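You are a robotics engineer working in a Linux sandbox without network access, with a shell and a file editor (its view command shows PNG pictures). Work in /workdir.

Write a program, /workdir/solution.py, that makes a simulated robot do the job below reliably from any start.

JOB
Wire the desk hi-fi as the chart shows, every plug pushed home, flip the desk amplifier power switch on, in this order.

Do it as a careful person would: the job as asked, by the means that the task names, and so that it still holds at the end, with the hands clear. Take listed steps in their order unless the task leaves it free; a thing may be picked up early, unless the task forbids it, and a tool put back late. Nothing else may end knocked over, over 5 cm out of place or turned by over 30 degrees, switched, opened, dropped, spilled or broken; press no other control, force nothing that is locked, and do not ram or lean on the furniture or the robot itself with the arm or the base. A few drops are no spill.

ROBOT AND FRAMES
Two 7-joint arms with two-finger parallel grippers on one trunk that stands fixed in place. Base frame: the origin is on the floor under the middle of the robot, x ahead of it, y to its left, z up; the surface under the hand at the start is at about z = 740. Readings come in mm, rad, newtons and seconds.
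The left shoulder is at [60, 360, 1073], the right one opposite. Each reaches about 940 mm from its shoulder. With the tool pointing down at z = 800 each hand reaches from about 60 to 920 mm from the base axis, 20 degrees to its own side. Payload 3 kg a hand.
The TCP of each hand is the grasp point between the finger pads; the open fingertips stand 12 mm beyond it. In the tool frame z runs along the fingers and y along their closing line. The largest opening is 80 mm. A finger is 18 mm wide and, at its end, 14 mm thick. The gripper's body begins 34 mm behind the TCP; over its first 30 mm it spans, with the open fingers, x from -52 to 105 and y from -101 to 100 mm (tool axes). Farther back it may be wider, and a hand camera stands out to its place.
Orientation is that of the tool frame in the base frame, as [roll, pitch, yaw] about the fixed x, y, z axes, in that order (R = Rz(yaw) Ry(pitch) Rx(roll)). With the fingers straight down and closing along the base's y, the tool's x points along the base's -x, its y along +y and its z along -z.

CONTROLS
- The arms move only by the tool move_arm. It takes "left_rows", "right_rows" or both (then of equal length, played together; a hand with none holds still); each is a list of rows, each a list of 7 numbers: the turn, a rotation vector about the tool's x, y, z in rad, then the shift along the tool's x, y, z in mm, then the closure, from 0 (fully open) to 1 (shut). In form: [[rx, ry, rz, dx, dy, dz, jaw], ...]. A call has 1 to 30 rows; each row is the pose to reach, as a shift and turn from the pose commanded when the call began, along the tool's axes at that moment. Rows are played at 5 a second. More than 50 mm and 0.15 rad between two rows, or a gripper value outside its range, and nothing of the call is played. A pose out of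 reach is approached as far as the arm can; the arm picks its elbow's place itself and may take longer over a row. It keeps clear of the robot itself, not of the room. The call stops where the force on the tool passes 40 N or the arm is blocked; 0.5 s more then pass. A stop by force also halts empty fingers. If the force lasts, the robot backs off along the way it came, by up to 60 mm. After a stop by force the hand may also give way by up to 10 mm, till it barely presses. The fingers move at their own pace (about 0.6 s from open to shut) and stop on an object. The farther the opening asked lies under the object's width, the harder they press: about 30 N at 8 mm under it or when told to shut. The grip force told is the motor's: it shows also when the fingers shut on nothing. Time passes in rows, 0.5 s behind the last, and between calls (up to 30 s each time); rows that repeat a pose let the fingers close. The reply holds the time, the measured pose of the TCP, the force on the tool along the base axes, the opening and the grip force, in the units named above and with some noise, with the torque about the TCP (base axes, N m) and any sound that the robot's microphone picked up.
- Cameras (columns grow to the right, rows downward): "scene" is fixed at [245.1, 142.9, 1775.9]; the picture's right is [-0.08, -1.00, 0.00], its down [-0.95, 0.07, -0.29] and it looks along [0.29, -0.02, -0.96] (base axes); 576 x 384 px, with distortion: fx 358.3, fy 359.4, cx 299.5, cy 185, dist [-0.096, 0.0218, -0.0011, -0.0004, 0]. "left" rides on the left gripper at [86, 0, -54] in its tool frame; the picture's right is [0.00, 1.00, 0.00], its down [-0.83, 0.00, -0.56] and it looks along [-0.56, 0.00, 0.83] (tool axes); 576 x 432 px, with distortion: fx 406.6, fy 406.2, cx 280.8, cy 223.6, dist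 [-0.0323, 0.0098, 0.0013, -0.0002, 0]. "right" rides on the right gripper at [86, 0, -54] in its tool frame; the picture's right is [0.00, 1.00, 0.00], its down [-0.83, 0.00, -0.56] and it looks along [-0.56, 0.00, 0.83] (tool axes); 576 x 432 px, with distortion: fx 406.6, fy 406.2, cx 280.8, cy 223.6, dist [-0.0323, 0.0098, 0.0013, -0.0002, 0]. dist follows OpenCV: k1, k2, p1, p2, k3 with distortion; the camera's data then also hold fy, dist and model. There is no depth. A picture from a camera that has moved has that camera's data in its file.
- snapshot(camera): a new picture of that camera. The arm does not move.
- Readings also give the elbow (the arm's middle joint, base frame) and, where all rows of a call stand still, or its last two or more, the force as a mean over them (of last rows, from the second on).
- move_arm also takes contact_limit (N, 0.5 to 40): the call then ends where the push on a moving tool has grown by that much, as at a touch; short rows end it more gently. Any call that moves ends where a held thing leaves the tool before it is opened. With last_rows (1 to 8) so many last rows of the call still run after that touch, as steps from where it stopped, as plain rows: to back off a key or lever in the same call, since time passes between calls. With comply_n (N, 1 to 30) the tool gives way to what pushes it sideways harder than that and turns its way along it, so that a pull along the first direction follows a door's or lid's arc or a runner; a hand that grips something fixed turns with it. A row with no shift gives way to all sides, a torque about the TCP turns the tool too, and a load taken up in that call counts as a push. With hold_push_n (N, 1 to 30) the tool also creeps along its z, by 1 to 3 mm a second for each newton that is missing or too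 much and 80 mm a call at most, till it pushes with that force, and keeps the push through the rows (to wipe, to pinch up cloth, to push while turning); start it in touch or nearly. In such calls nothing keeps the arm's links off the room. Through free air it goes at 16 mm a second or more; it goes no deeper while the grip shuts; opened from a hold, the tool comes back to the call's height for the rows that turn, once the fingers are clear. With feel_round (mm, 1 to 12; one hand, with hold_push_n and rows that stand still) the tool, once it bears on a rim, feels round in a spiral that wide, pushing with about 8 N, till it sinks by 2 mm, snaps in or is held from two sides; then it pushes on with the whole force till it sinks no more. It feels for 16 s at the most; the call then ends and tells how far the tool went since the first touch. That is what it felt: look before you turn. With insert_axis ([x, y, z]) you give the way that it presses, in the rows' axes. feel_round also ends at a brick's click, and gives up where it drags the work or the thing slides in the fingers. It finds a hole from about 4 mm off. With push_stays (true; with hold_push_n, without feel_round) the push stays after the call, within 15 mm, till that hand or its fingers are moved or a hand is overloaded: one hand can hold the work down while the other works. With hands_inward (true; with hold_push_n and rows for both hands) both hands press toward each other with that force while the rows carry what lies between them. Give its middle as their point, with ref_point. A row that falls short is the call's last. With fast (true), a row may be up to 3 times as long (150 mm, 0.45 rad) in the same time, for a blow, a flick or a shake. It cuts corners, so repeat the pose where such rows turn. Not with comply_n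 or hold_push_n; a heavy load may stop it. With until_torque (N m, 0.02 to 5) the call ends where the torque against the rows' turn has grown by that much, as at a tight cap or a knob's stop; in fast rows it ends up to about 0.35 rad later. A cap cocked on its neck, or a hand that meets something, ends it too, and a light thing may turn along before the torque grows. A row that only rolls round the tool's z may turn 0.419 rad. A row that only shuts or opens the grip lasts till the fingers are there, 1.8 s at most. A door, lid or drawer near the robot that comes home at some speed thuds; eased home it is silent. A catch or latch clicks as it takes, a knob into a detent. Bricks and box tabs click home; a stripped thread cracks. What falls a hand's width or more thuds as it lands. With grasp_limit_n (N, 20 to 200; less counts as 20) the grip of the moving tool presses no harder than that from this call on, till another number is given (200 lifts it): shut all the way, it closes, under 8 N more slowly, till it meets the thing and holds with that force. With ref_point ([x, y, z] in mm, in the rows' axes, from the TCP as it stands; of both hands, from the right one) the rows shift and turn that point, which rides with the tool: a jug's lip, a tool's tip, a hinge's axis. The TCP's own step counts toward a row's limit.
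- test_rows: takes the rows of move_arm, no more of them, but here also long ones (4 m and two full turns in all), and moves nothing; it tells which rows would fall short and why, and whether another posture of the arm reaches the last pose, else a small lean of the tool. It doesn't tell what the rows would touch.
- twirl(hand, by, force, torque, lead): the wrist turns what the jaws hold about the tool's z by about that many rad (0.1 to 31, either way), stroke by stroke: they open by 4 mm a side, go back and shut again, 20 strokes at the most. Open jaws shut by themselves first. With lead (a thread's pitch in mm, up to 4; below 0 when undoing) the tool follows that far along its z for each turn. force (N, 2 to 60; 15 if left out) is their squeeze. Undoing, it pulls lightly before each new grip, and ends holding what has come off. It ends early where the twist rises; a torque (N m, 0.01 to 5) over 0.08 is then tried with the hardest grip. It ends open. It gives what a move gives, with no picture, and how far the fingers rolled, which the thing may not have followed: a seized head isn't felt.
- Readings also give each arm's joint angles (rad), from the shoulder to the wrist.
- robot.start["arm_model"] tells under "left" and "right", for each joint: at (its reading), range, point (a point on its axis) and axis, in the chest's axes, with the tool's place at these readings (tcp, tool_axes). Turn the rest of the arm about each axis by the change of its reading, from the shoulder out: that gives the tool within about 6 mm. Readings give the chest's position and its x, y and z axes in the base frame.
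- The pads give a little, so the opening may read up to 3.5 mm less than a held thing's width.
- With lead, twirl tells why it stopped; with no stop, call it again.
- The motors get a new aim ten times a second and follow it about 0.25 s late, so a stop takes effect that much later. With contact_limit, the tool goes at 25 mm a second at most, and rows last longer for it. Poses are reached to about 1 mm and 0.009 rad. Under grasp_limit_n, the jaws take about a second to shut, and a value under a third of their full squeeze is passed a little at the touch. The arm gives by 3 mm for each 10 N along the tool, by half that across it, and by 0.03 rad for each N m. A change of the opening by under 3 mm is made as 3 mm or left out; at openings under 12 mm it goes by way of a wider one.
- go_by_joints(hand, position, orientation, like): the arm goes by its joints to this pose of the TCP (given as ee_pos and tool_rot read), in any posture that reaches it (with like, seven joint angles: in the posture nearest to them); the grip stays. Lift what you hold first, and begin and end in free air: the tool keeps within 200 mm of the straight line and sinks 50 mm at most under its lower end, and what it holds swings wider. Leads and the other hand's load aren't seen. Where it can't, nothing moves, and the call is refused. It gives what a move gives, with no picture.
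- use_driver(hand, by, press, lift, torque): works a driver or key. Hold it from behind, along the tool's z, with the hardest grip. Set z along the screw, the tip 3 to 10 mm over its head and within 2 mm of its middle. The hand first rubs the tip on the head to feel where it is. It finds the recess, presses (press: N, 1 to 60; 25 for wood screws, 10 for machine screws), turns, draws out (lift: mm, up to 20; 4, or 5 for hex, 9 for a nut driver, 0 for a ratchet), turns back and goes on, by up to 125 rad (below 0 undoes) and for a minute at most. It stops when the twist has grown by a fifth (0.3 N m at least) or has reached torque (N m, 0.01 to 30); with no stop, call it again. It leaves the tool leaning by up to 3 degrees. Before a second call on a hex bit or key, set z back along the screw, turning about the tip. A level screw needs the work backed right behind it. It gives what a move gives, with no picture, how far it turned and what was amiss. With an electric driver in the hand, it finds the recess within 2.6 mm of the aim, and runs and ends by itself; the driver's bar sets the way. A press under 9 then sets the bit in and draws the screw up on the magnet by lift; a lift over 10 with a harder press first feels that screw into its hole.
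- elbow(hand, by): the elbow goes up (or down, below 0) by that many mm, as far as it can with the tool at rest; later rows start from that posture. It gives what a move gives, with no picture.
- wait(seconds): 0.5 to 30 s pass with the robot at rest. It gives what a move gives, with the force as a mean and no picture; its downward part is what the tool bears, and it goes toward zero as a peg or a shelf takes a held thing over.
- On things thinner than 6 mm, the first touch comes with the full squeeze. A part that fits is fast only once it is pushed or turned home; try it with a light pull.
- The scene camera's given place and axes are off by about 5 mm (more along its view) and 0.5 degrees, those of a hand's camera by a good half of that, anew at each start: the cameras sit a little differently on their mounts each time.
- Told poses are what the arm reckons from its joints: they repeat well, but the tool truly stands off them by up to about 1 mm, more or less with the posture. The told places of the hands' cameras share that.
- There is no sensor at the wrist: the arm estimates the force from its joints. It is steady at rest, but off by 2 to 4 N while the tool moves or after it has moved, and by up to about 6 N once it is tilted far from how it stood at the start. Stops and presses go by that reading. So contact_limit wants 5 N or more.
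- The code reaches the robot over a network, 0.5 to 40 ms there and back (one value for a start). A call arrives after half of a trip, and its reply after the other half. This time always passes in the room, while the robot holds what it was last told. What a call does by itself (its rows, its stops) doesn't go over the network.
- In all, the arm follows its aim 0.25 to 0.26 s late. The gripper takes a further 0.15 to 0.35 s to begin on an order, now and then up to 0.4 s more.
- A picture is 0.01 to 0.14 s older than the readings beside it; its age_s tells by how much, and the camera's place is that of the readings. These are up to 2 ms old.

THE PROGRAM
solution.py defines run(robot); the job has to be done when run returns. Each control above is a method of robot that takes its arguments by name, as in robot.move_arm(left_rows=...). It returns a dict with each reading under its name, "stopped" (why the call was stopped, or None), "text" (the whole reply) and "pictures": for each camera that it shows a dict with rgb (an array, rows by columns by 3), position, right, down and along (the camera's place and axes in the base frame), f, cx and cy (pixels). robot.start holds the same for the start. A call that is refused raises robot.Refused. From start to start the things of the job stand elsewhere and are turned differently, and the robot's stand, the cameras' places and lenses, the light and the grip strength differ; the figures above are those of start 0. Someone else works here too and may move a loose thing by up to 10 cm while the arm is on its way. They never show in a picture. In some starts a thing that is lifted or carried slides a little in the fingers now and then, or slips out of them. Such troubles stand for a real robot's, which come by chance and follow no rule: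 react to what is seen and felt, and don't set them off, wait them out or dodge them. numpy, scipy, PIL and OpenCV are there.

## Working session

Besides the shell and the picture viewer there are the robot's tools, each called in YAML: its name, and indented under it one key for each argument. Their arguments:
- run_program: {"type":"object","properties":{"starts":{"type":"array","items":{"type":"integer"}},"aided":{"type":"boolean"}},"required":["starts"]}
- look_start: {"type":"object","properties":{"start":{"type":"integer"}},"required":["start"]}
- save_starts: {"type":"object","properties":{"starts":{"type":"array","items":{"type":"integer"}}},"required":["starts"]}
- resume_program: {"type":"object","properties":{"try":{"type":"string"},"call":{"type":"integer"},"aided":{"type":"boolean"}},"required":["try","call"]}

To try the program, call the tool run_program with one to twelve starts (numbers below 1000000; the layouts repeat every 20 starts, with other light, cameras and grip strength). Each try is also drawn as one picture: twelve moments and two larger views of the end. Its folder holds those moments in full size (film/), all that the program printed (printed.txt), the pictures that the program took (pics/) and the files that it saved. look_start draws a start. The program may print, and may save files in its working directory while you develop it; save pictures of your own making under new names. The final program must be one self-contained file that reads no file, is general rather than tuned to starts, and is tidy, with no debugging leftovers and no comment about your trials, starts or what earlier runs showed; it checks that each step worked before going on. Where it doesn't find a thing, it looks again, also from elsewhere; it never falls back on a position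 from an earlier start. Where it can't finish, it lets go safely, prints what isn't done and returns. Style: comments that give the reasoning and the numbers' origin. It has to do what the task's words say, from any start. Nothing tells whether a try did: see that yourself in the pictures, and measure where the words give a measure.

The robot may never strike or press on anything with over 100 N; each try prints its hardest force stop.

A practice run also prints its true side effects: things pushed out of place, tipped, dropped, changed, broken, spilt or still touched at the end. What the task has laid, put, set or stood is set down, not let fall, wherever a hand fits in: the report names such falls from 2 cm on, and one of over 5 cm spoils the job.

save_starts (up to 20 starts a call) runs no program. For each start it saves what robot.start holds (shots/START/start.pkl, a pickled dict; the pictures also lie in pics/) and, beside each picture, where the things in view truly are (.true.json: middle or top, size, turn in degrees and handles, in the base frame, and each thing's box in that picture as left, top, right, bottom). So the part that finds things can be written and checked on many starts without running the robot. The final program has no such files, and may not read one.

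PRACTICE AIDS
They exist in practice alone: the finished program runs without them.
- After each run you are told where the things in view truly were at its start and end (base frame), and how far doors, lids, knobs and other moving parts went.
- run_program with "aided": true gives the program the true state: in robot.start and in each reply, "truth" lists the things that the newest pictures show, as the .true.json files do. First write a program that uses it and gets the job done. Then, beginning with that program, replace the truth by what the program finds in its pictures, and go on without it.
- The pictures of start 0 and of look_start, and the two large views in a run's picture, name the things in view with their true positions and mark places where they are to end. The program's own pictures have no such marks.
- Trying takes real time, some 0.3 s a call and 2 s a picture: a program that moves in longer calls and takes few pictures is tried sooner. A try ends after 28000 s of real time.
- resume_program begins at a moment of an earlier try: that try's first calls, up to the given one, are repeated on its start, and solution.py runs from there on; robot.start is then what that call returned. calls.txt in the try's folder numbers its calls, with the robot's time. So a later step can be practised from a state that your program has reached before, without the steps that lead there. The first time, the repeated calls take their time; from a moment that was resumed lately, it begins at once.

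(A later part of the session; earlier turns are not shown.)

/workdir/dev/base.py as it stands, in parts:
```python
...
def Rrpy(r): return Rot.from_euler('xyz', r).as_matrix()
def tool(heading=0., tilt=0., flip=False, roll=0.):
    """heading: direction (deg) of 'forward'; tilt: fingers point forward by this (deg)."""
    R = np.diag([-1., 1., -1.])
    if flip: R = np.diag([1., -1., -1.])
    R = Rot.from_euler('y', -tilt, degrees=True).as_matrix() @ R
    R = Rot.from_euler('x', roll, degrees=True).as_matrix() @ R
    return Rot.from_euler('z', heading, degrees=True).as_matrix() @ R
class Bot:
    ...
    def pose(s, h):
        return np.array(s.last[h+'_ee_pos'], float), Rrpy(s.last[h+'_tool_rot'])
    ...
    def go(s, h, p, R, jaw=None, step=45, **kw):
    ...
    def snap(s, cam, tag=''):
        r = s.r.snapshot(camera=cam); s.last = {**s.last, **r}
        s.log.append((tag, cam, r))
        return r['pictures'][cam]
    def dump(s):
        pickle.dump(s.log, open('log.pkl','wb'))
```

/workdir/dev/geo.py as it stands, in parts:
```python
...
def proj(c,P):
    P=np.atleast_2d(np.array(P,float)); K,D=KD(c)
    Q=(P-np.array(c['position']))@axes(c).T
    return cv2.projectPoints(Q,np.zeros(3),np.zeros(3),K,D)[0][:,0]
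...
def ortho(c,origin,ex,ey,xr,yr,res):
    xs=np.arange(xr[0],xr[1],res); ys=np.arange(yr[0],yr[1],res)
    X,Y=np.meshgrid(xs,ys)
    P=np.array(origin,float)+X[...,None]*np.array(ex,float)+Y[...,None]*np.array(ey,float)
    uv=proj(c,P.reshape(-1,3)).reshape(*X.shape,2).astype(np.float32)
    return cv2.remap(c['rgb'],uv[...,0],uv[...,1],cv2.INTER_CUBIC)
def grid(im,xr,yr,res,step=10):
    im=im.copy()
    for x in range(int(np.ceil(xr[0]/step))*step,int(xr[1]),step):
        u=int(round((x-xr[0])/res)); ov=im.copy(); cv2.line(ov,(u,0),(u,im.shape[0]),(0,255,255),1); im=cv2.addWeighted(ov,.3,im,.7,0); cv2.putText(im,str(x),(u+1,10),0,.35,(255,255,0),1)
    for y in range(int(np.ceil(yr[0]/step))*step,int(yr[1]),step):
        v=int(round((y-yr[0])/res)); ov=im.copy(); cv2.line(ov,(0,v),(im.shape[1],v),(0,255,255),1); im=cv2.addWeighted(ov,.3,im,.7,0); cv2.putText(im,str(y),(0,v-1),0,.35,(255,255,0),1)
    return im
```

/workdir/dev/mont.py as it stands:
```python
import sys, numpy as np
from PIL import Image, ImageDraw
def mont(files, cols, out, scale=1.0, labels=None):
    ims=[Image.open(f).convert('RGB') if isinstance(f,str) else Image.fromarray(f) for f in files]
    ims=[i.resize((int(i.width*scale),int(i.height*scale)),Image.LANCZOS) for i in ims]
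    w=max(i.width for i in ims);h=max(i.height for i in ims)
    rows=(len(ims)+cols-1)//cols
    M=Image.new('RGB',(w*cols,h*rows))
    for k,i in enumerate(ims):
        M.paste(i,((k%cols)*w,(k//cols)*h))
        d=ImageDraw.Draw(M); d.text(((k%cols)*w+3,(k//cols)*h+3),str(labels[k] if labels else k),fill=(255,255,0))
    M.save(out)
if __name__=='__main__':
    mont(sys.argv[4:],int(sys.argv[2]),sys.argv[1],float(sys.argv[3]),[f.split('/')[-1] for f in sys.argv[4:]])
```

View /workdir/view/a.png

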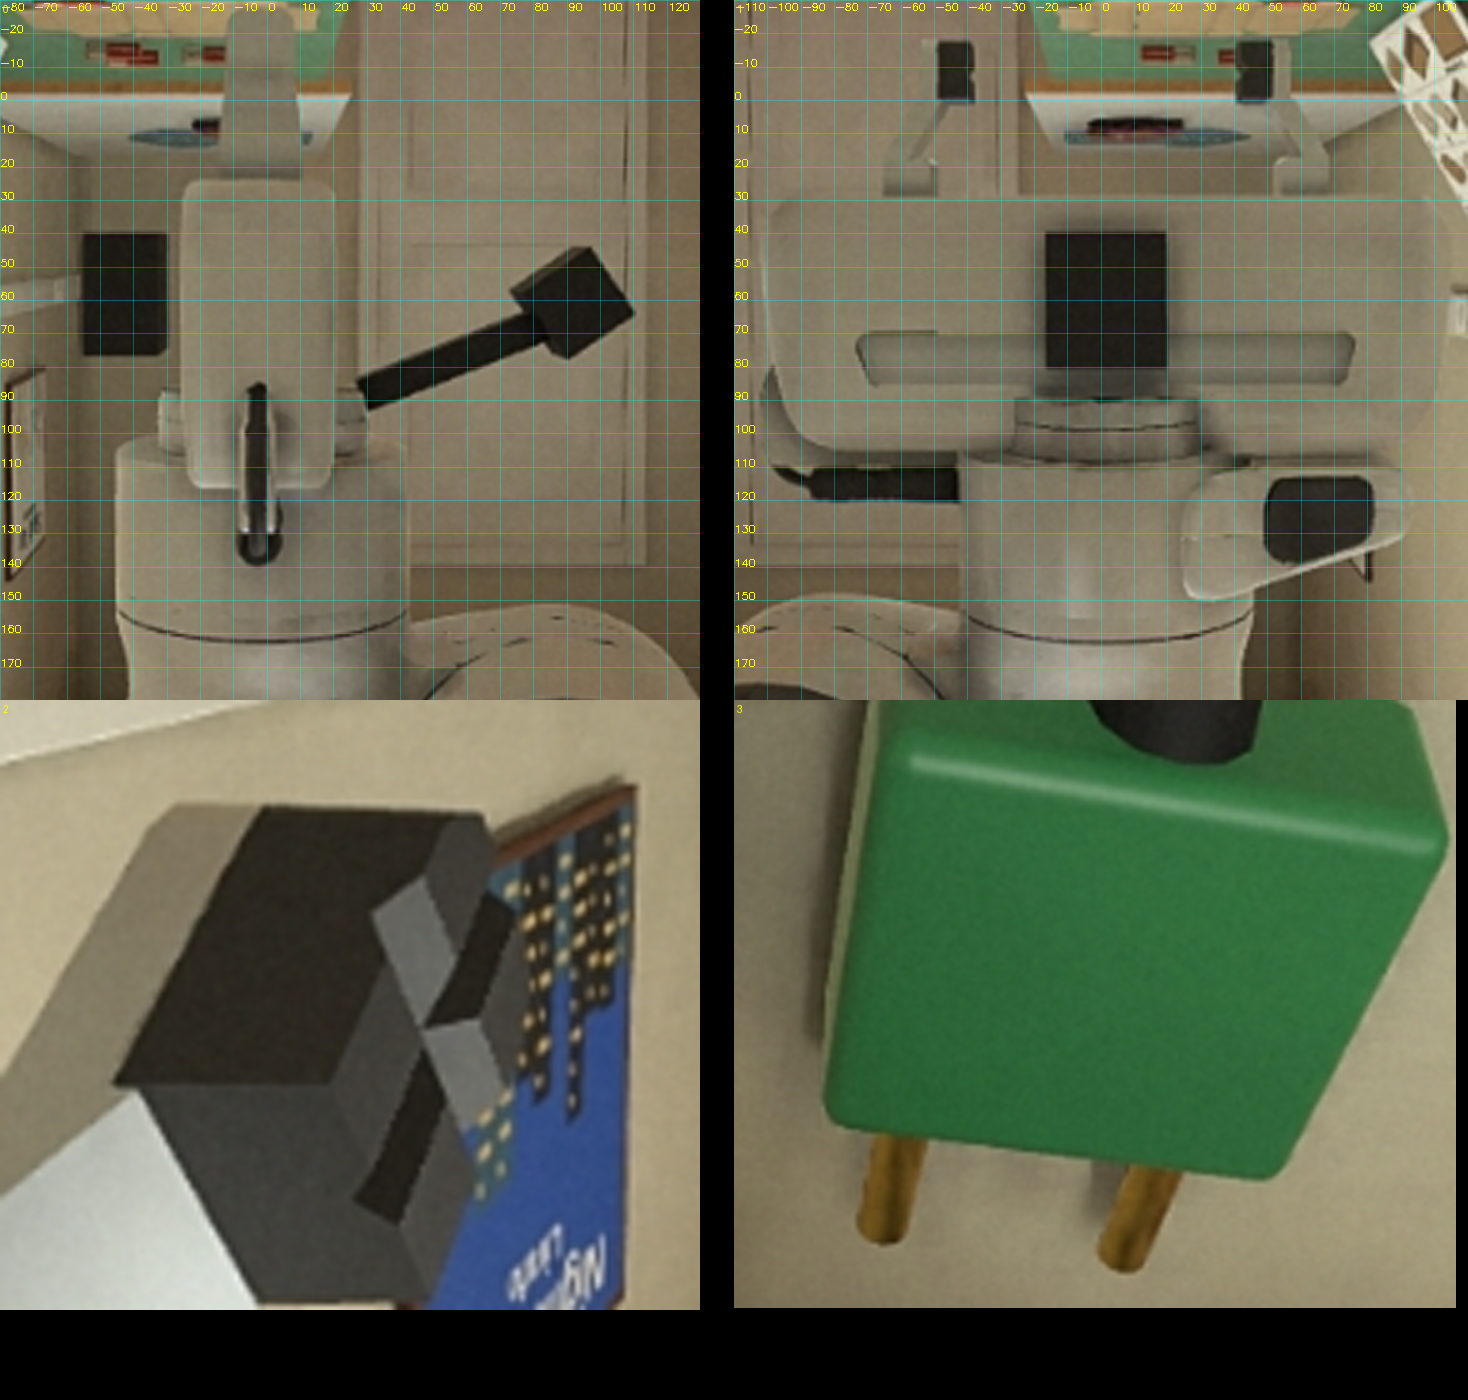

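```bash
cd /workdir; python3 - <<'E'
import sys; sys.path.insert(0,'dev')
from geo import *; from base import *; from mont import mont
L=pickle.load(open('runs/003_start0/log.pkl','rb'))
def d(a): return np.array([np.cos(np.radians(a)),np.sin(np.radians(a)),0])
c=L[4][2]['pictures']['right']
a=grid(ortho(c,[523,-239,747],d(-10),d(-100),(-45,45),(-25,25),.125),(-45,45),(-25,25),.125,5)
a2=grid(ortho(c,[523,-239,754],d(-10),d(-100),(-45,45),(-25,25),.125),(-45,45),(-25,25),.125,5)
c=L[5][2]['pictures']['right']
b=grid(ortho(c,[587,-57,747],d(35),d(-55),(-45,45),(-25,25),.125),(-45,45),(-25,25),.125,5)
c=L[3][2]['pictures']['right']
e=grid(ortho(c,[649,-255,740],[0,-1,0],[0,0,-1],(-45,45),(-55,0),.125),(-45,45),(-55,0),.125,5)
c=L[0][2]['pictures']['right']
f=grid(ortho(c,[649,0,740],[0,-1,0],[0,0,-1],(-100,180),(-80,0),.2),(-100,180),(-80,0),.2,10)
c=L[6][2]['pictures']['left']
g=grid(ortho(c,[649,180,740],[0,-1,0],[0,0,-1],(-70,70),(-70,0),.2),(-70,70),(-70,0),.2,10)
c=L[7][2]['pictures']['left']
h=grid(ortho(c,[649,345,740],[0,-1,0],[0,0,-1],(-70,70),(-70,0),.2),(-70,70),(-70,0),.2,10)
top=np.hstack([a,a2]); mid=np.hstack([b,e[:400]]); 
pad=lambda x:np.pad(x,((0,0),(0,1440-x.shape[1]),(0,0)))
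cv2.imwrite('view/a.png',np.vstack([top,mid,pad(f),pad(np.hstack([g,h]))])[...,::-1])
E
```

```text
(no output)
```

View /workdir/view/a.png

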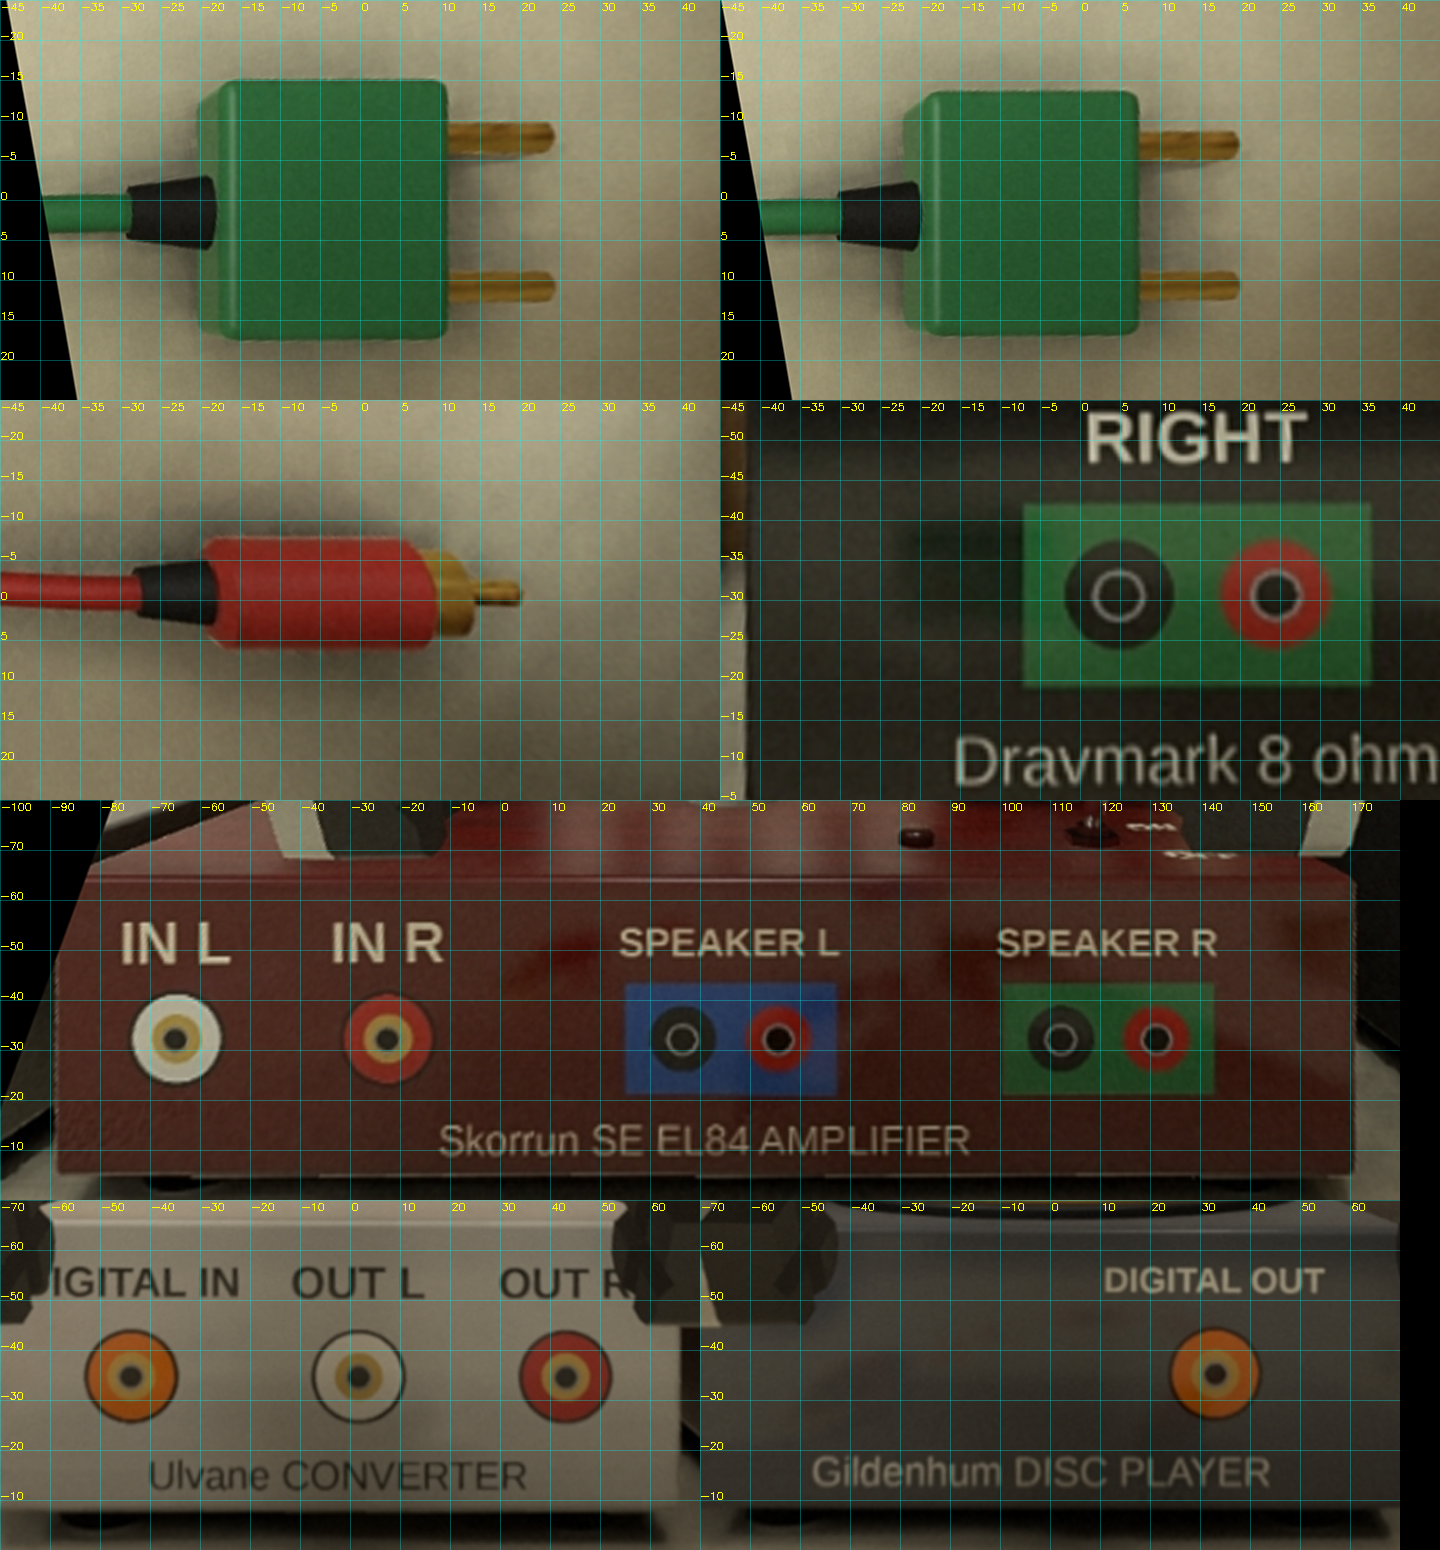

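```bash
cd /workdir; cat >> dev/base.py <<'E'
def dvec(a): return np.array([np.cos(np.radians(a)), np.sin(np.radians(a)), 0.])
def jaw(mm): return 1 - mm/80
def show(b, h, tag=''):
    r=b.last; print('  ',tag, r[h+'_ee_pos'], 'F', r[h+'_ft_force'], 'T', r[h+'_wrist_torque'], 'open', r[h+'_opening'], r[h+'_grasp_force'], r['stopped'], 't', r['time'])
    extra=[l for l in r['text'].split('\n') if not l.startswith(('left','right','chest','time'))]
    if extra: print('     ', extra)
def truth(b, word):
    for t in b.last.get('truth', []):
        if word in t['name']: print('      T', t['name'], t['centre'], t.get('yaw'), t.get('tilt'))
E
cat dev/base.py > solution.py; cat >> solution.py <<'E'
def run(robot):
    b = Bot(robot); h='right'; th=22
    b.go('left', [520, 330, 1000], tool())
    b.go('left', [610, 250, 850], tool(-80,20))
    c = np.array([587,-57,747.]); hd=35
    g = c + dvec(hd)*(-1.5-4); g[2]=755.5
    b.go(h, g+[0,0,80], tool(hd,th), jaw(36))
    b.go(h, g+[0,0,10], tool(hd,th)); b.snap(h)
    b.go(h, g, tool(hd,th), step=5); show(b,h)
    b.go(h, g, tool(hd,th), 1.0); show(b,h)
    b.snap(h); truth(b,'red')
    b.go(h, g+[-10,0,40], tool(hd,th), step=10); show(b,h)
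    b.snap(h); truth(b,'red')
    s=np.array([649,23,773.])
    t = s+[-30-12,0,8.5]
    b.go(h, t, tool(0,th), step=15); show(b,h)
    b.snap(h); b.snap('left'); truth(b,'red')
    p,R=b.pose(h)
    ax=R.T@[1,0,0]
    b.go(h, t+[10,0,0], tool(0,th), step=5); show(b,h)
    b.snap(h); b.snap('left')
    for k in range(1,13):
        b.last=robot.move_arm(right_rows=[[0,0,0,*(ax*1.5),1]]*3); show(b,h,str(k))
        if k in (4,8,12): b.snap('left'); truth(b,'red ph'); truth(b,'amplifier')
        if b.last['right_ft_force'][0]<-28: break
    b.snap(h); b.snap('left')
    b.last=robot.move_arm(right_rows=[[0,0,0,0,0,0,jaw(30)]]*3); b.jaw[h]=jaw(30); show(b,h)
    p,R=b.pose(h)
    b.go(h,p+[-20,0,40],R); b.snap(h); b.snap('left'); truth(b,'red')
    b.dump()
E
```

```text
(no output)
```

run_program:
  starts: [0]
  aided: true

```text
start 0: the program ran to its end; ended at 29 s after 35 calls; force stops 0; side effects: none; picture: runs/004_start0/film.png
truly, at the start (base frame, mm): orange digital lead middle [509.0, 333.0, 743.0]; orange phono plug middle [568.0, 409.0, 747.0], turned -69.0 degrees; orange phono plug middle [603.0, 315.0, 747.0], turned -69.0 degrees; white signal lead middle [495.0, 145.0, 743.0]; white phono plug middle [535.0, 230.0, 747.0], turned -53.0 degrees; white phono plug middle [589.0, 158.0, 747.0], turned -53.0 degrees; red signal lead middle [493.0, -67.0, 743.0]; red phono plug middle [536.0, 17.0, 747.0], turned -55.0 degrees; red phono plug middle [587.0, -57.0, 747.0], turned -55.0 degrees; blue speaker lead middle [328.0, 194.0, 684.0]; blue banana plug middle [436.0, -99.0, 747.0], turned -98.0 degrees; green speaker lead middle [435.0, -172.0, 743.0]; green banana plug middle [544.0, -120.0, 747.0], turned -100.0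 degrees; green banana plug middle [523.0, -239.0, 747.0], turned -100.0 degrees; desk amplifier power switch middle [673.0, -125.0, 820.0], turned to -0.0 degrees (shut 0.0, open 36.0); desk converter middle [724.0, 180.0, 799.0], turned -90.0 degrees
truly, at the end (base frame, mm): orange digital lead middle [509.0, 333.0, 743.0]; white signal lead middle [495.0, 145.0, 743.0]; white phono plug middle [535.0, 230.0, 747.0], turned -53.0 degrees; white phono plug middle [589.0, 158.0, 747.0], turned -53.0 degrees; red signal lead middle [533.0, 56.0, 743.0]; red phono plug middle [608.0, 106.0, 747.0], turned -88.0 degrees; red phono plug middle [621.0, 24.0, 747.0], turned -82.0 degrees; blue speaker lead middle [328.0, 194.0, 684.0]; blue banana plug middle [436.0, -98.0, 747.0], turned -97.0 degrees; green speaker lead middle [435.0, -173.0, 743.0]; green banana plug middle [543.0, -121.0, 747.0], turned -98.0 degrees; green banana plug middle [523.0, -239.0, 747.0], turned -100.0 degrees; desk amplifier middle [724.0, -40.0, 810.0], turned -90.0 degrees; desk converter middle [724.0, 180.0, 799.0], turned -90.0 degrees; desk disc player middle [724.0, 345.0, 774.0], turned -90.0 degrees; left desk speaker middle [724.0, 495.0, 835.0], turned -90.0 degrees
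truly, parts that move: desk amplifier power switch turns from 0 (shut) to 36 (open) degrees: -0 at the start, -0 to -0 on the way, -0 at the end
ed phono plug [577.0, -57.0, 787.0] -55.0 91
go right [607.   23.  781.5] err [ 0.7  0.2 -0.2] 0.0025 F [-0.3, -0.2, -0.1] open 12.4 None t 12.8 [] q [1.059, 0.796, -0.424, 1.929, 0.126, 0.188, 0.677]
    [607.7, 23.2, 781.3] F [-0.3, -0.2, -0.1] T [-0.06, 0.17, 0.05] open 12.4 30.3 None t 12.8
      T red signal lead [528.0, 60.0, 753.0] None None
      T red phono plug [608.0, 107.0, 747.0] -86.0 90
      T red phono plug [613.0, 23.0, 773.0] -90.0 90
go right [617.   23.  781.5] err [-0.3  0.  -0.7] 0.0018 F [-0.7, 2.1, 0.2] open 12.4 None t 13.8 [] q [1.037, 0.808, -0.414, 1.901, 0.126, 0.201, 0.663]
    [616.7, 23.0, 780.8] F [-0.7, 2.1, 0.2] T [-0.34, 0.12, 0.08] open 12.4 29.5 None t 13.8
   1 [618.6, 23.1, 781.5] F [-0.2, 1.7, -1.3] T [-0.12, -0.02, -0.02] open 12.4 30.2 None t 15.0
   2 [619.2, 22.8, 781.5] F [-1.9, 2.0, -1.6] T [-0.13, -0.03, -0.06] open 12.4 30.2 None t 16.1
   3 [619.3, 22.9, 781.5] F [-7.0, 1.0, -0.3] T [-0.14, -0.02, -0.11] open 12.4 30.7 None t 17.2
   4 [619.3, 22.9, 781.5] F [-9.8, 0.5, 0.1] T [-0.13, -0.02, -0.11] open 12.4 29.3 None t 18.3
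      T red phono plug [608.0, 108.0, 747.0] -87.0 90
      T red phono plug [624.0, 23.0, 773.0] -90.0 90
      T desk amplifier [724.0, -40.0, 810.0] -90.0 0
   5 [619.3, 22.9, 781.5] F [-15.0, -0.4, 1.6] T [-0.15, -0.01, -0.14] open 12.4 30.1 None t 19.5
   6 [619.4, 22.9, 781.2] F [-19.3, -0.9, 2.4] T [-0.17, 0.07, -0.2] open 12.4 30.2 None t 20.6
   7 [619.7, 23.1, 780.8] F [-21.8, -1.1, 2.9] T [-0.19, 0.11, -0.15] open 12.4 30.1 None t 21.8
   8 [620.0, 23.3, 779.9] F [-24.4, -1.8, 3.0] T [-0.21, 0.06, -0.13] open 12.4 29.6 None t 22.9
      T red phono plug [608.0, 107.0, 747.0] -87.0 90
      T red phono plug [624.0, 23.0, 772.0] -90.0 92
      T desk amplifier [724.0, -40.0, 810.0] -90.0 0
   9 [620.8, 23.4, 778.4] F [-24.2, -1.7, 1.4] T [-0.3, 0.07, -0.09] open 12.4 30.2 None t 24.0
   10 [621.7, 23.2, 778.2] F [-25.9, -1.1, 0.5] T [-0.24, 0.34, -0.23] open 12.5 30.0 None t 25.1
   11 [622.1, 23.3, 777.7] F [-29.1, -2.2, 0.9] T [-0.23, 0.33, -0.19] open 12.5 29.9 None t 26.3
    [621.9, 23.4, 777.3] F [-0.4, 2.0, -1.0] T [-0.2, 0.12, 0.03] open 29.5 0.2 None t 28.2
go right [601.9  23.4 817.3] err [11.1 -1.5  3.2] 0.0222 F [-0.2, 0.1, -1.9] open 29.5 None t 28.9 [] q [1.07, 0.712, -0.449, 1.946, 0.106, 0.257, 0.668]
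      T red signal lead [533.0, 56.0, 743.0] None None
      T red phono plug [608.0, 106.0, 747.0] -88.0 90
      T red phono plug [621.0, 24.0, 747.0] -82.0 90
```

```bash
cd /workdir; head -22 runs/004_start0/printed.txt | cut -c1-170; python3 dev/mont.py view/a.png 4 0.85 $(ls runs/004_start0/pics/*.png | grep -v /000 | head -12)
```

```text
go left [ 520  330 1000] err [-0.3 -0.3  0.4] 0.002 F [-0.7, 0.4, 0.1] open 80.0 None t 1.1 [] q [0.086, -0.166, -0.021, 2.457, -0.002, 0.848, 0.066]
go left [610 250 850] err [ 0.   0.8 -0.6] 0.0032 F [-0.4, -0.1, 0.2] open 80.0 None t 4.1 [] q [-0.012, 0.382, 0.175, 2.225, 0.576, 0.501, -1.756]
go right [582.5 -60.2 835.5] err [0.3 0.6 0.4] 0.006 F [-2.3, 0.0, 0.7] open 35.5 None t 6.2 [] q [0.358, 0.482, 0.131, 2.262, -0.173, 0.023, 0.017]
go right [582.5 -60.2 765.5] err [-0.5 -0.9 -0.3] 0.0059 F [-1.7, 0.3, 2.3] open 35.5 None t 7.1 [] q [0.424, 0.665, 0.058, 2.201, -0.176, -0.106, 0.037]
go right [582.5 -60.2 755.5] err [0.2 1.  0.2] 0.0053 F [0.0, -1.0, 1.5] open 35.5 None t 8.1 [] q [0.433, 0.693, 0.051, 2.185, -0.175, -0.117, 0.038]
    [582.7, -59.2, 755.7] F [0.0, -1.0, 1.5] T [0.03, 0.15, 0.1] open 35.5 0.1 None t 8.1
go right [582.5 -60.2 755.5] err [-0.4 -0.4 -0.1] 0.005 F [-0.7, -0.6, 0.8] open 12.4 None t 9.3 [] q [0.422, 0.693, 0.058, 2.187, -0.182, -0.119, 0.03]
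    [582.1, -60.6, 755.4] F [-0.7, -0.6, 0.8] T [-0.03, -0.01, 0.03] open 12.4 30.2 None t 9.3
      T red signal lead [493.0, -67.0, 743.0] None None
      T red phono plug [536.0, 17.0, 747.0] -55.0 90
      T red phono plug [587.0, -58.0, 747.0] -55.0 90
go right [572.5 -60.2 795.5] err [-0.1 -0.1 -0.4] 0.0087 F [-1.4, 2.0, -1.0] open 12.4 None t 10.8 [] q [0.431, 0.572, 0.061, 2.264, -0.176, -0.084, 0.04]
    [572.4, -60.3, 795.1] F [-1.4, 2.0, -1.0] T [-0.17, -0.11, -0.08] open 12.4 30.1 None t 10.8
      T red signal lead [490.0, -67.0, 754.0] None None
      T red phono plug [535.0, 18.0, 747.0] -55.0 90
      T red phono plug [577.0, -57.0, 787.0] -55.0 91
go right [607.   23.  781.5] err [ 0.7  0.2 -0.2] 0.0025 F [-0.3, -0.2, -0.1] open 12.4 None t 12.8 [] q [1.059, 0.796, -0.424, 1.929, 0.126, 0.188, 0.677]
    [607.7, 23.2, 781.3] F [-0.3, -0.2, -0.1] T [-0.06, 0.17, 0.05] open 12.4 30.3 None t 12.8
      T red signal lead [528.0, 60.0, 753.0] None None
      T red phono plug [608.0, 107.0, 747.0] -86.0 90
      T red phono plug [613.0, 23.0, 773.0] -90.0 90
go right [617.   23.  781.5] err [-0.3  0.  -0.7] 0.0018 F [-0.7, 2.1, 0.2] open 12.4 None t 13.8 [] q [1.037, 0.808, -0.414, 1.901, 0.126, 0.201, 0.663]
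```

View /workdir/view/a.png

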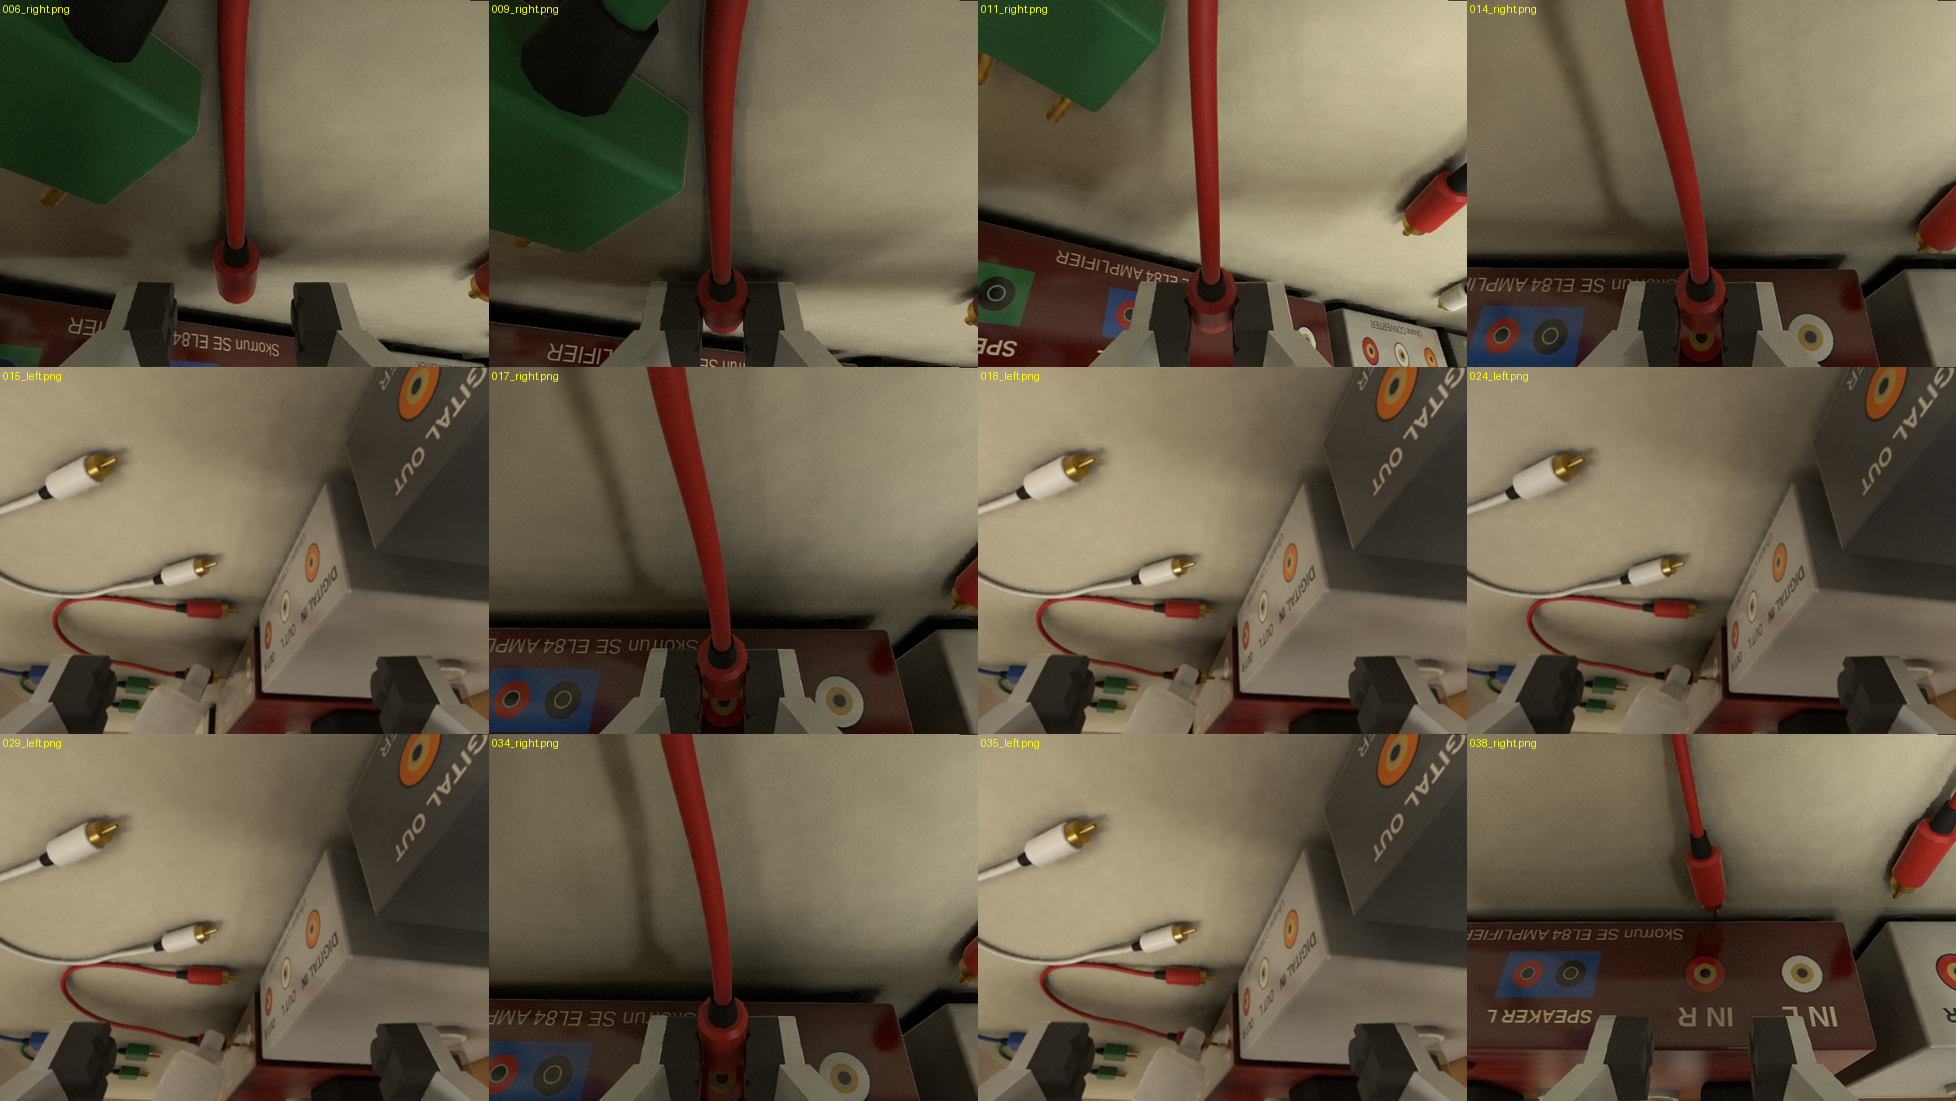

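```bash
cd /workdir; ls . dev runs; python3 - <<'E'
import sys; sys.path.insert(0,'dev')
from geo import *; from base import *; from mont import mont
L=pickle.load(open('runs/004_start0/log.pkl','rb'))
ims=[]
for k in [1,3,5,9]:
    cam=L[k][1]; c=L[k][2]['pictures'][cam]; print(k,cam,c['position'])
    im=c['rgb'][280:432,190:370].astype(float); im=np.clip((im/255)**0.6*255*1.2,0,255).astype(np.uint8)
    ims.append(cv2.resize(im,None,fx=3.5,fy=3.5,interpolation=cv2.INTER_CUBIC))
mont(ims,2,'view/a.png')
E
```

```text
.:
dev
pics
runs
shots
solution.py
start0
view

dev:
base.py
geo.py
mont.py

runs:
002_start1
003_start0
004_start0
1 right [ 499.6 -118.3  773.6]
3 right [506.4  23.3 799.2]
5 right [515.5  22.8 798.9]
9 right [521.4  23.2 798. ]
```

View /workdir/view/a.png

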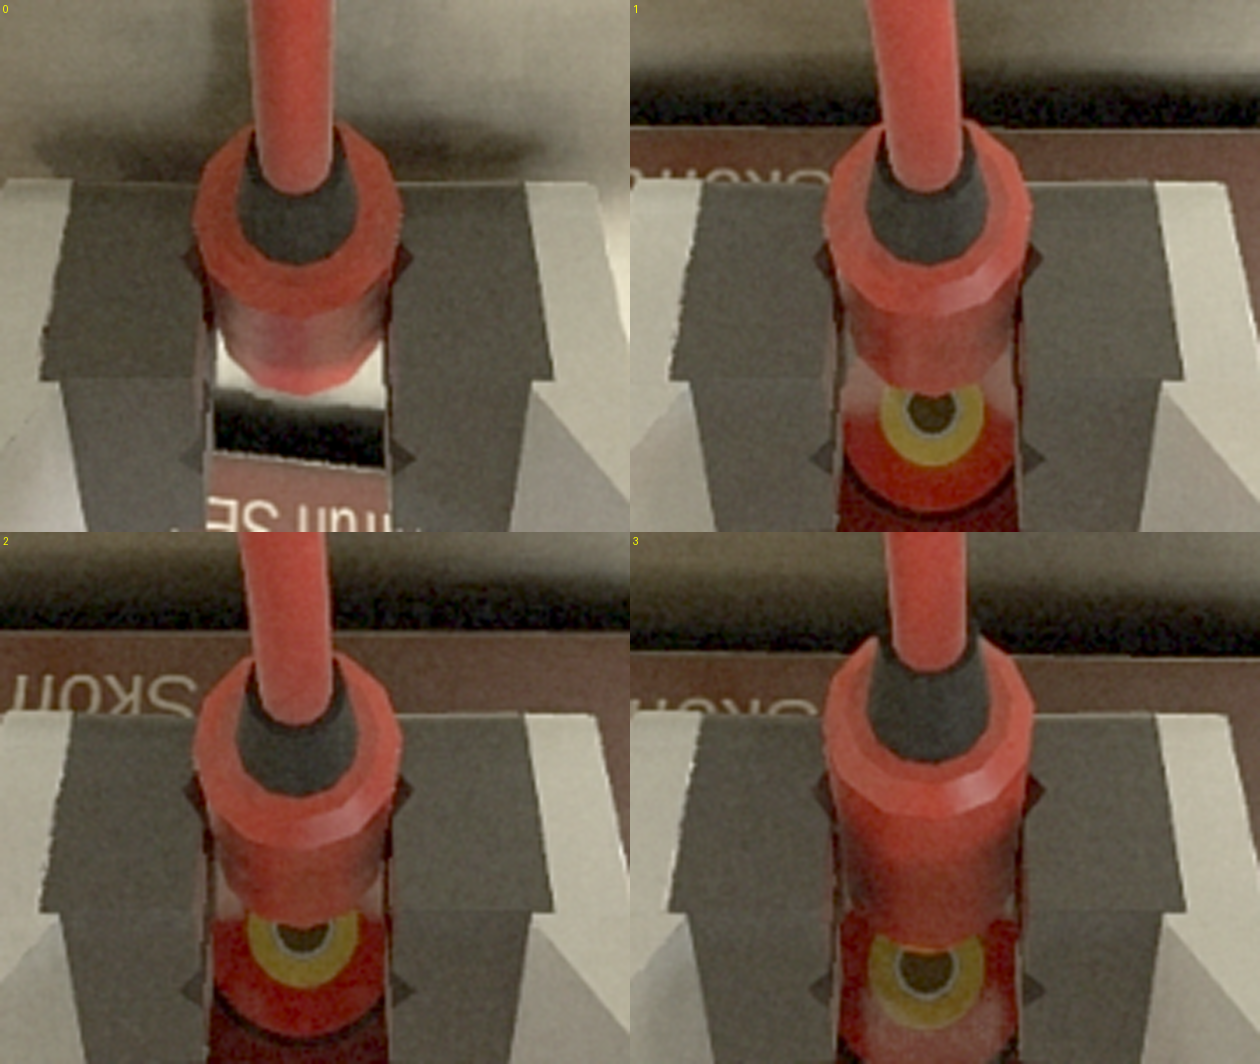

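```bash
cd /workdir; python3 - <<'E'
import sys; sys.path.insert(0,'dev')
from geo import *; from base import *; from mont import mont
ims=[];lab=[]
for s in [0,1,2,3,4,15]:
    d=pickle.load(open(f'shots/{s}/start.pkl','rb'))
    for h in ['left','right']:
        c=d['pictures'][h]; p=np.array(d[h+'_ee_pos']); R=Rrpy(d[h+'_tool_rot'])
        if s<3: print(s,h,np.round(R.T@(c['position']-p),2),np.round(R.T@c['along'],4),np.round(R.T@c['right'],4),c['f'],c['cx'],c['cy'],c['dist'],c['rgb'].shape)
        im=cv2.resize(c['rgb'][300:432],None,fx=1.6,fy=1.6,interpolation=cv2.INTER_CUBIC)
        for sg in (-1,1):
            for q in [(9,49,12),(9,49,-6),(9,40,12),(9,40,-6),(-9,40,12)]:
                u=proj(c,p+R@(np.array(q)*[1,sg,1]))[0]
                cv2.circle(im,(int((u[0]+.5)*1.6),int((u[1]-300+.5)*1.6)),2,(255,0,0),-1)
        ims.append(im); lab.append(f'{s}{h}')
mont(ims,2,'view/a.png',1,lab)
for s in range(20):
    d=pickle.load(open(f'shots/{s}/start.pkl','rb')); h='left'
    c=d['pictures'][h]; p=np.array(d[h+'_ee_pos']); R=Rrpy(d[h+'_tool_rot'])
    print(s,np.round(R.T@(c['position']-p),1),np.round(R.T@c['along'],3),c['f'],c['cx'],c['cy'],d['left_ee_pos'],d['right_ee_pos'],d['chest position'])
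E
```

```text
0 left [ 85.5    0.27 -53.4 ] [-0.5627 -0.0012  0.8267] [8.e-04 1.e+00 2.e-03] 406.6 280.8 223.6 [-0.0323  0.0098  0.0013 -0.0002  0.    ] (432, 576, 3)
0 right [ 8.68e+01  7.00e-02 -5.44e+01] [-5.626e-01 -8.000e-04  8.268e-01] [0.0016 1.     0.0021] 406.6 280.8 223.6 [-0.0323  0.0098  0.0013 -0.0002  0.    ] (432, 576, 3)
1 left [ 85.56  -0.8  -53.34] [-5.623e-01  7.000e-04  8.269e-01] [ 9.e-04  1.e+00 -2.e-04] 406.6 280.8 223.6 [-0.0323  0.0098  0.0013 -0.0002  0.    ] (432, 576, 3)
1 right [ 86.2    0.82 -54.1 ] [-0.5622  0.0021  0.827 ] [ 0.0018  1.     -0.0014] 406.6 280.8 223.6 [-0.0323  0.0098  0.0013 -0.0002  0.    ] (432, 576, 3)
2 left [ 85.4    0.22 -53.5 ] [-5.624e-01  7.000e-04  8.268e-01] [1.8e-03 1.0e+00 2.0e-04] 406.6 280.8 223.6 [-0.0323  0.0098  0.0013 -0.0002  0.    ] (432, 576, 3)
2 right [ 86.8   -0.28 -54.5 ] [-0.5627  0.0017  0.8267] [ 1.9e-03  1.0e+00 -8.0e-04] 406.6 280.8 223.6 [-0.0323  0.0098  0.0013 -0.0002  0.    ] (432, 576, 3)
0 [ 85.5   0.3 -53.4] [-0.563 -0.001  0.827] 406.6 280.8 223.6 [586.0, 261.1, 1082.7] [521.9, -180.2, 1148.1] [-0.1, -0.1, 1073.1]
1 [ 85.6  -0.8 -53.3] [-0.562  0.001  0.827] 406.6 280.8 223.6 [484.7, 276.6, 1167.8] [555.7, -88.3, 1122.7] [-0.0, 0.1, 1073.1]
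2 [ 85.4   0.2 -53.5] [-0.562  0.001  0.827] 406.6 280.8 223.6 [539.5, 219.9, 1108.4] [564.1, -172.0, 1118.1] [0.1, -0.1, 1073.0]
3 [ 86.5  -0.6 -53.4] [-0.563  0.     0.826] 406.6 280.8 223.6 [672.0, 164.9, 1162.4] [581.1, -332.5, 1171.7] [-0.0, -0.1, 1072.8]
4 [ 85.5   0.5 -53.5] [-0.562 -0.002  0.827] 406.6 280.8 223.6 [508.1, 94.0, 1170.6] [549.7, -284.1, 1174.2] [-0.0, -0.1, 1072.8]
5 [ 86.8   0.4 -53.9] [-0.562  0.002  0.827] 406.6 280.8 223.6 [501.6, 204.9, 1165.7] [574.3, -200.8, 1176.6] [-0.0, 0.1, 1073.1]
6 [ 85.3   0.4 -53.3] [-0.563  0.     0.827] 406.6 280.8 223.6 [522.3, 175.5, 1075.2] [635.3, -229.2, 1110.8] [-0.0, -0.2, 1073.1]
7 [ 85.5  -0.5 -53.5] [-0.562 -0.     0.827] 406.6 280.8 223.6 [550.3, 197.5, 1099.2] [505.1, -299.2, 1152.5] [0.0, 0.1, 1073.0]
8 [ 86.8  -0.4 -53.7] [-0.563  0.001  0.826] 406.6 280.8 223.6 [332.6, 44.5, 1177.5] [508.7, -286.8, 1147.3] [0.0, 0.0, 1073.0]
9 [ 85.9   0.5 -53.8] [-0.562  0.     0.827] 406.6 280.8 223.6 [562.8, 285.7, 1069.6] [626.6, -253.3, 1170.3] [0.1, 0.0, 1073.0]
10 [ 87.3   0.6 -53.4] [-0.562 -0.     0.827] 406.6 280.8 223.6 [480.7, 183.5, 1162.6] [462.3, -244.5, 1128.5] [-0.0, 0.1, 1073.1]
11 [ 86.7  -0.3 -53.8] [-0.561  0.001  0.828] 406.6 280.8 223.6 [641.5, 251.9, 1111.3] [559.9, -145.0, 1115.5] [0.2, 0.1, 1073.2]
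12 [ 86.3  -0.6 -53.6] [-0.562 -0.002  0.827] 406.6 280.8 223.6 [607.4, 238.5, 1111.1] [567.2, -347.1, 1094.7] [0.0, 0.0, 1073.0]
13 [ 86.7  -1.  -53.6] [-0.563  0.002  0.827] 406.6 280.8 223.6 [570.7, 256.5, 1082.0] [565.0, -262.0, 1136.0] [-0.1, -0.0, 1073.0]
14 [ 85.1   0.2 -53.5] [-0.562 -0.001  0.827] 406.6 280.8 223.6 [498.1, 218.6, 1139.7] [620.8, -218.8, 1158.3] [-0.1, 0.2, 1072.9]
15 [ 87.1   0.6 -53.3] [-0.562 -0.001  0.827] 406.6 280.8 223.6 [501.0, 229.5, 1137.0] [494.0, -207.9, 1157.4] [0.0, 0.0, 1073.0]
16 [ 85.5   0.9 -53.3] [-0.563  0.     0.827] 406.6 280.8 223.6 [522.6, 400.7, 1160.8] [647.3, -212.7, 1158.6] [0.1, -0.1, 1073.1]
17 [ 86.6   0.4 -53.6] [-0.561 -0.002  0.828] 406.6 280.8 223.6 [594.0, 181.4, 1074.9] [586.3, -272.0, 1132.0] [0.1, 0.1, 1073.1]
18 [ 86.7   0.3 -53.8] [-0.563  0.     0.827] 406.6 280.8 223.6 [530.7, 263.1, 1098.4] [630.8, -245.6, 1135.5] [-0.0, -0.0, 1073.0]
19 [ 86.5  -0.4 -53.7] [-0.562 -0.     0.827] 406.6 280.8 223.6 [606.3, 238.3, 1072.5] [602.9, -280.7, 1073.5] [0.0, 0.1, 1073.1]
```

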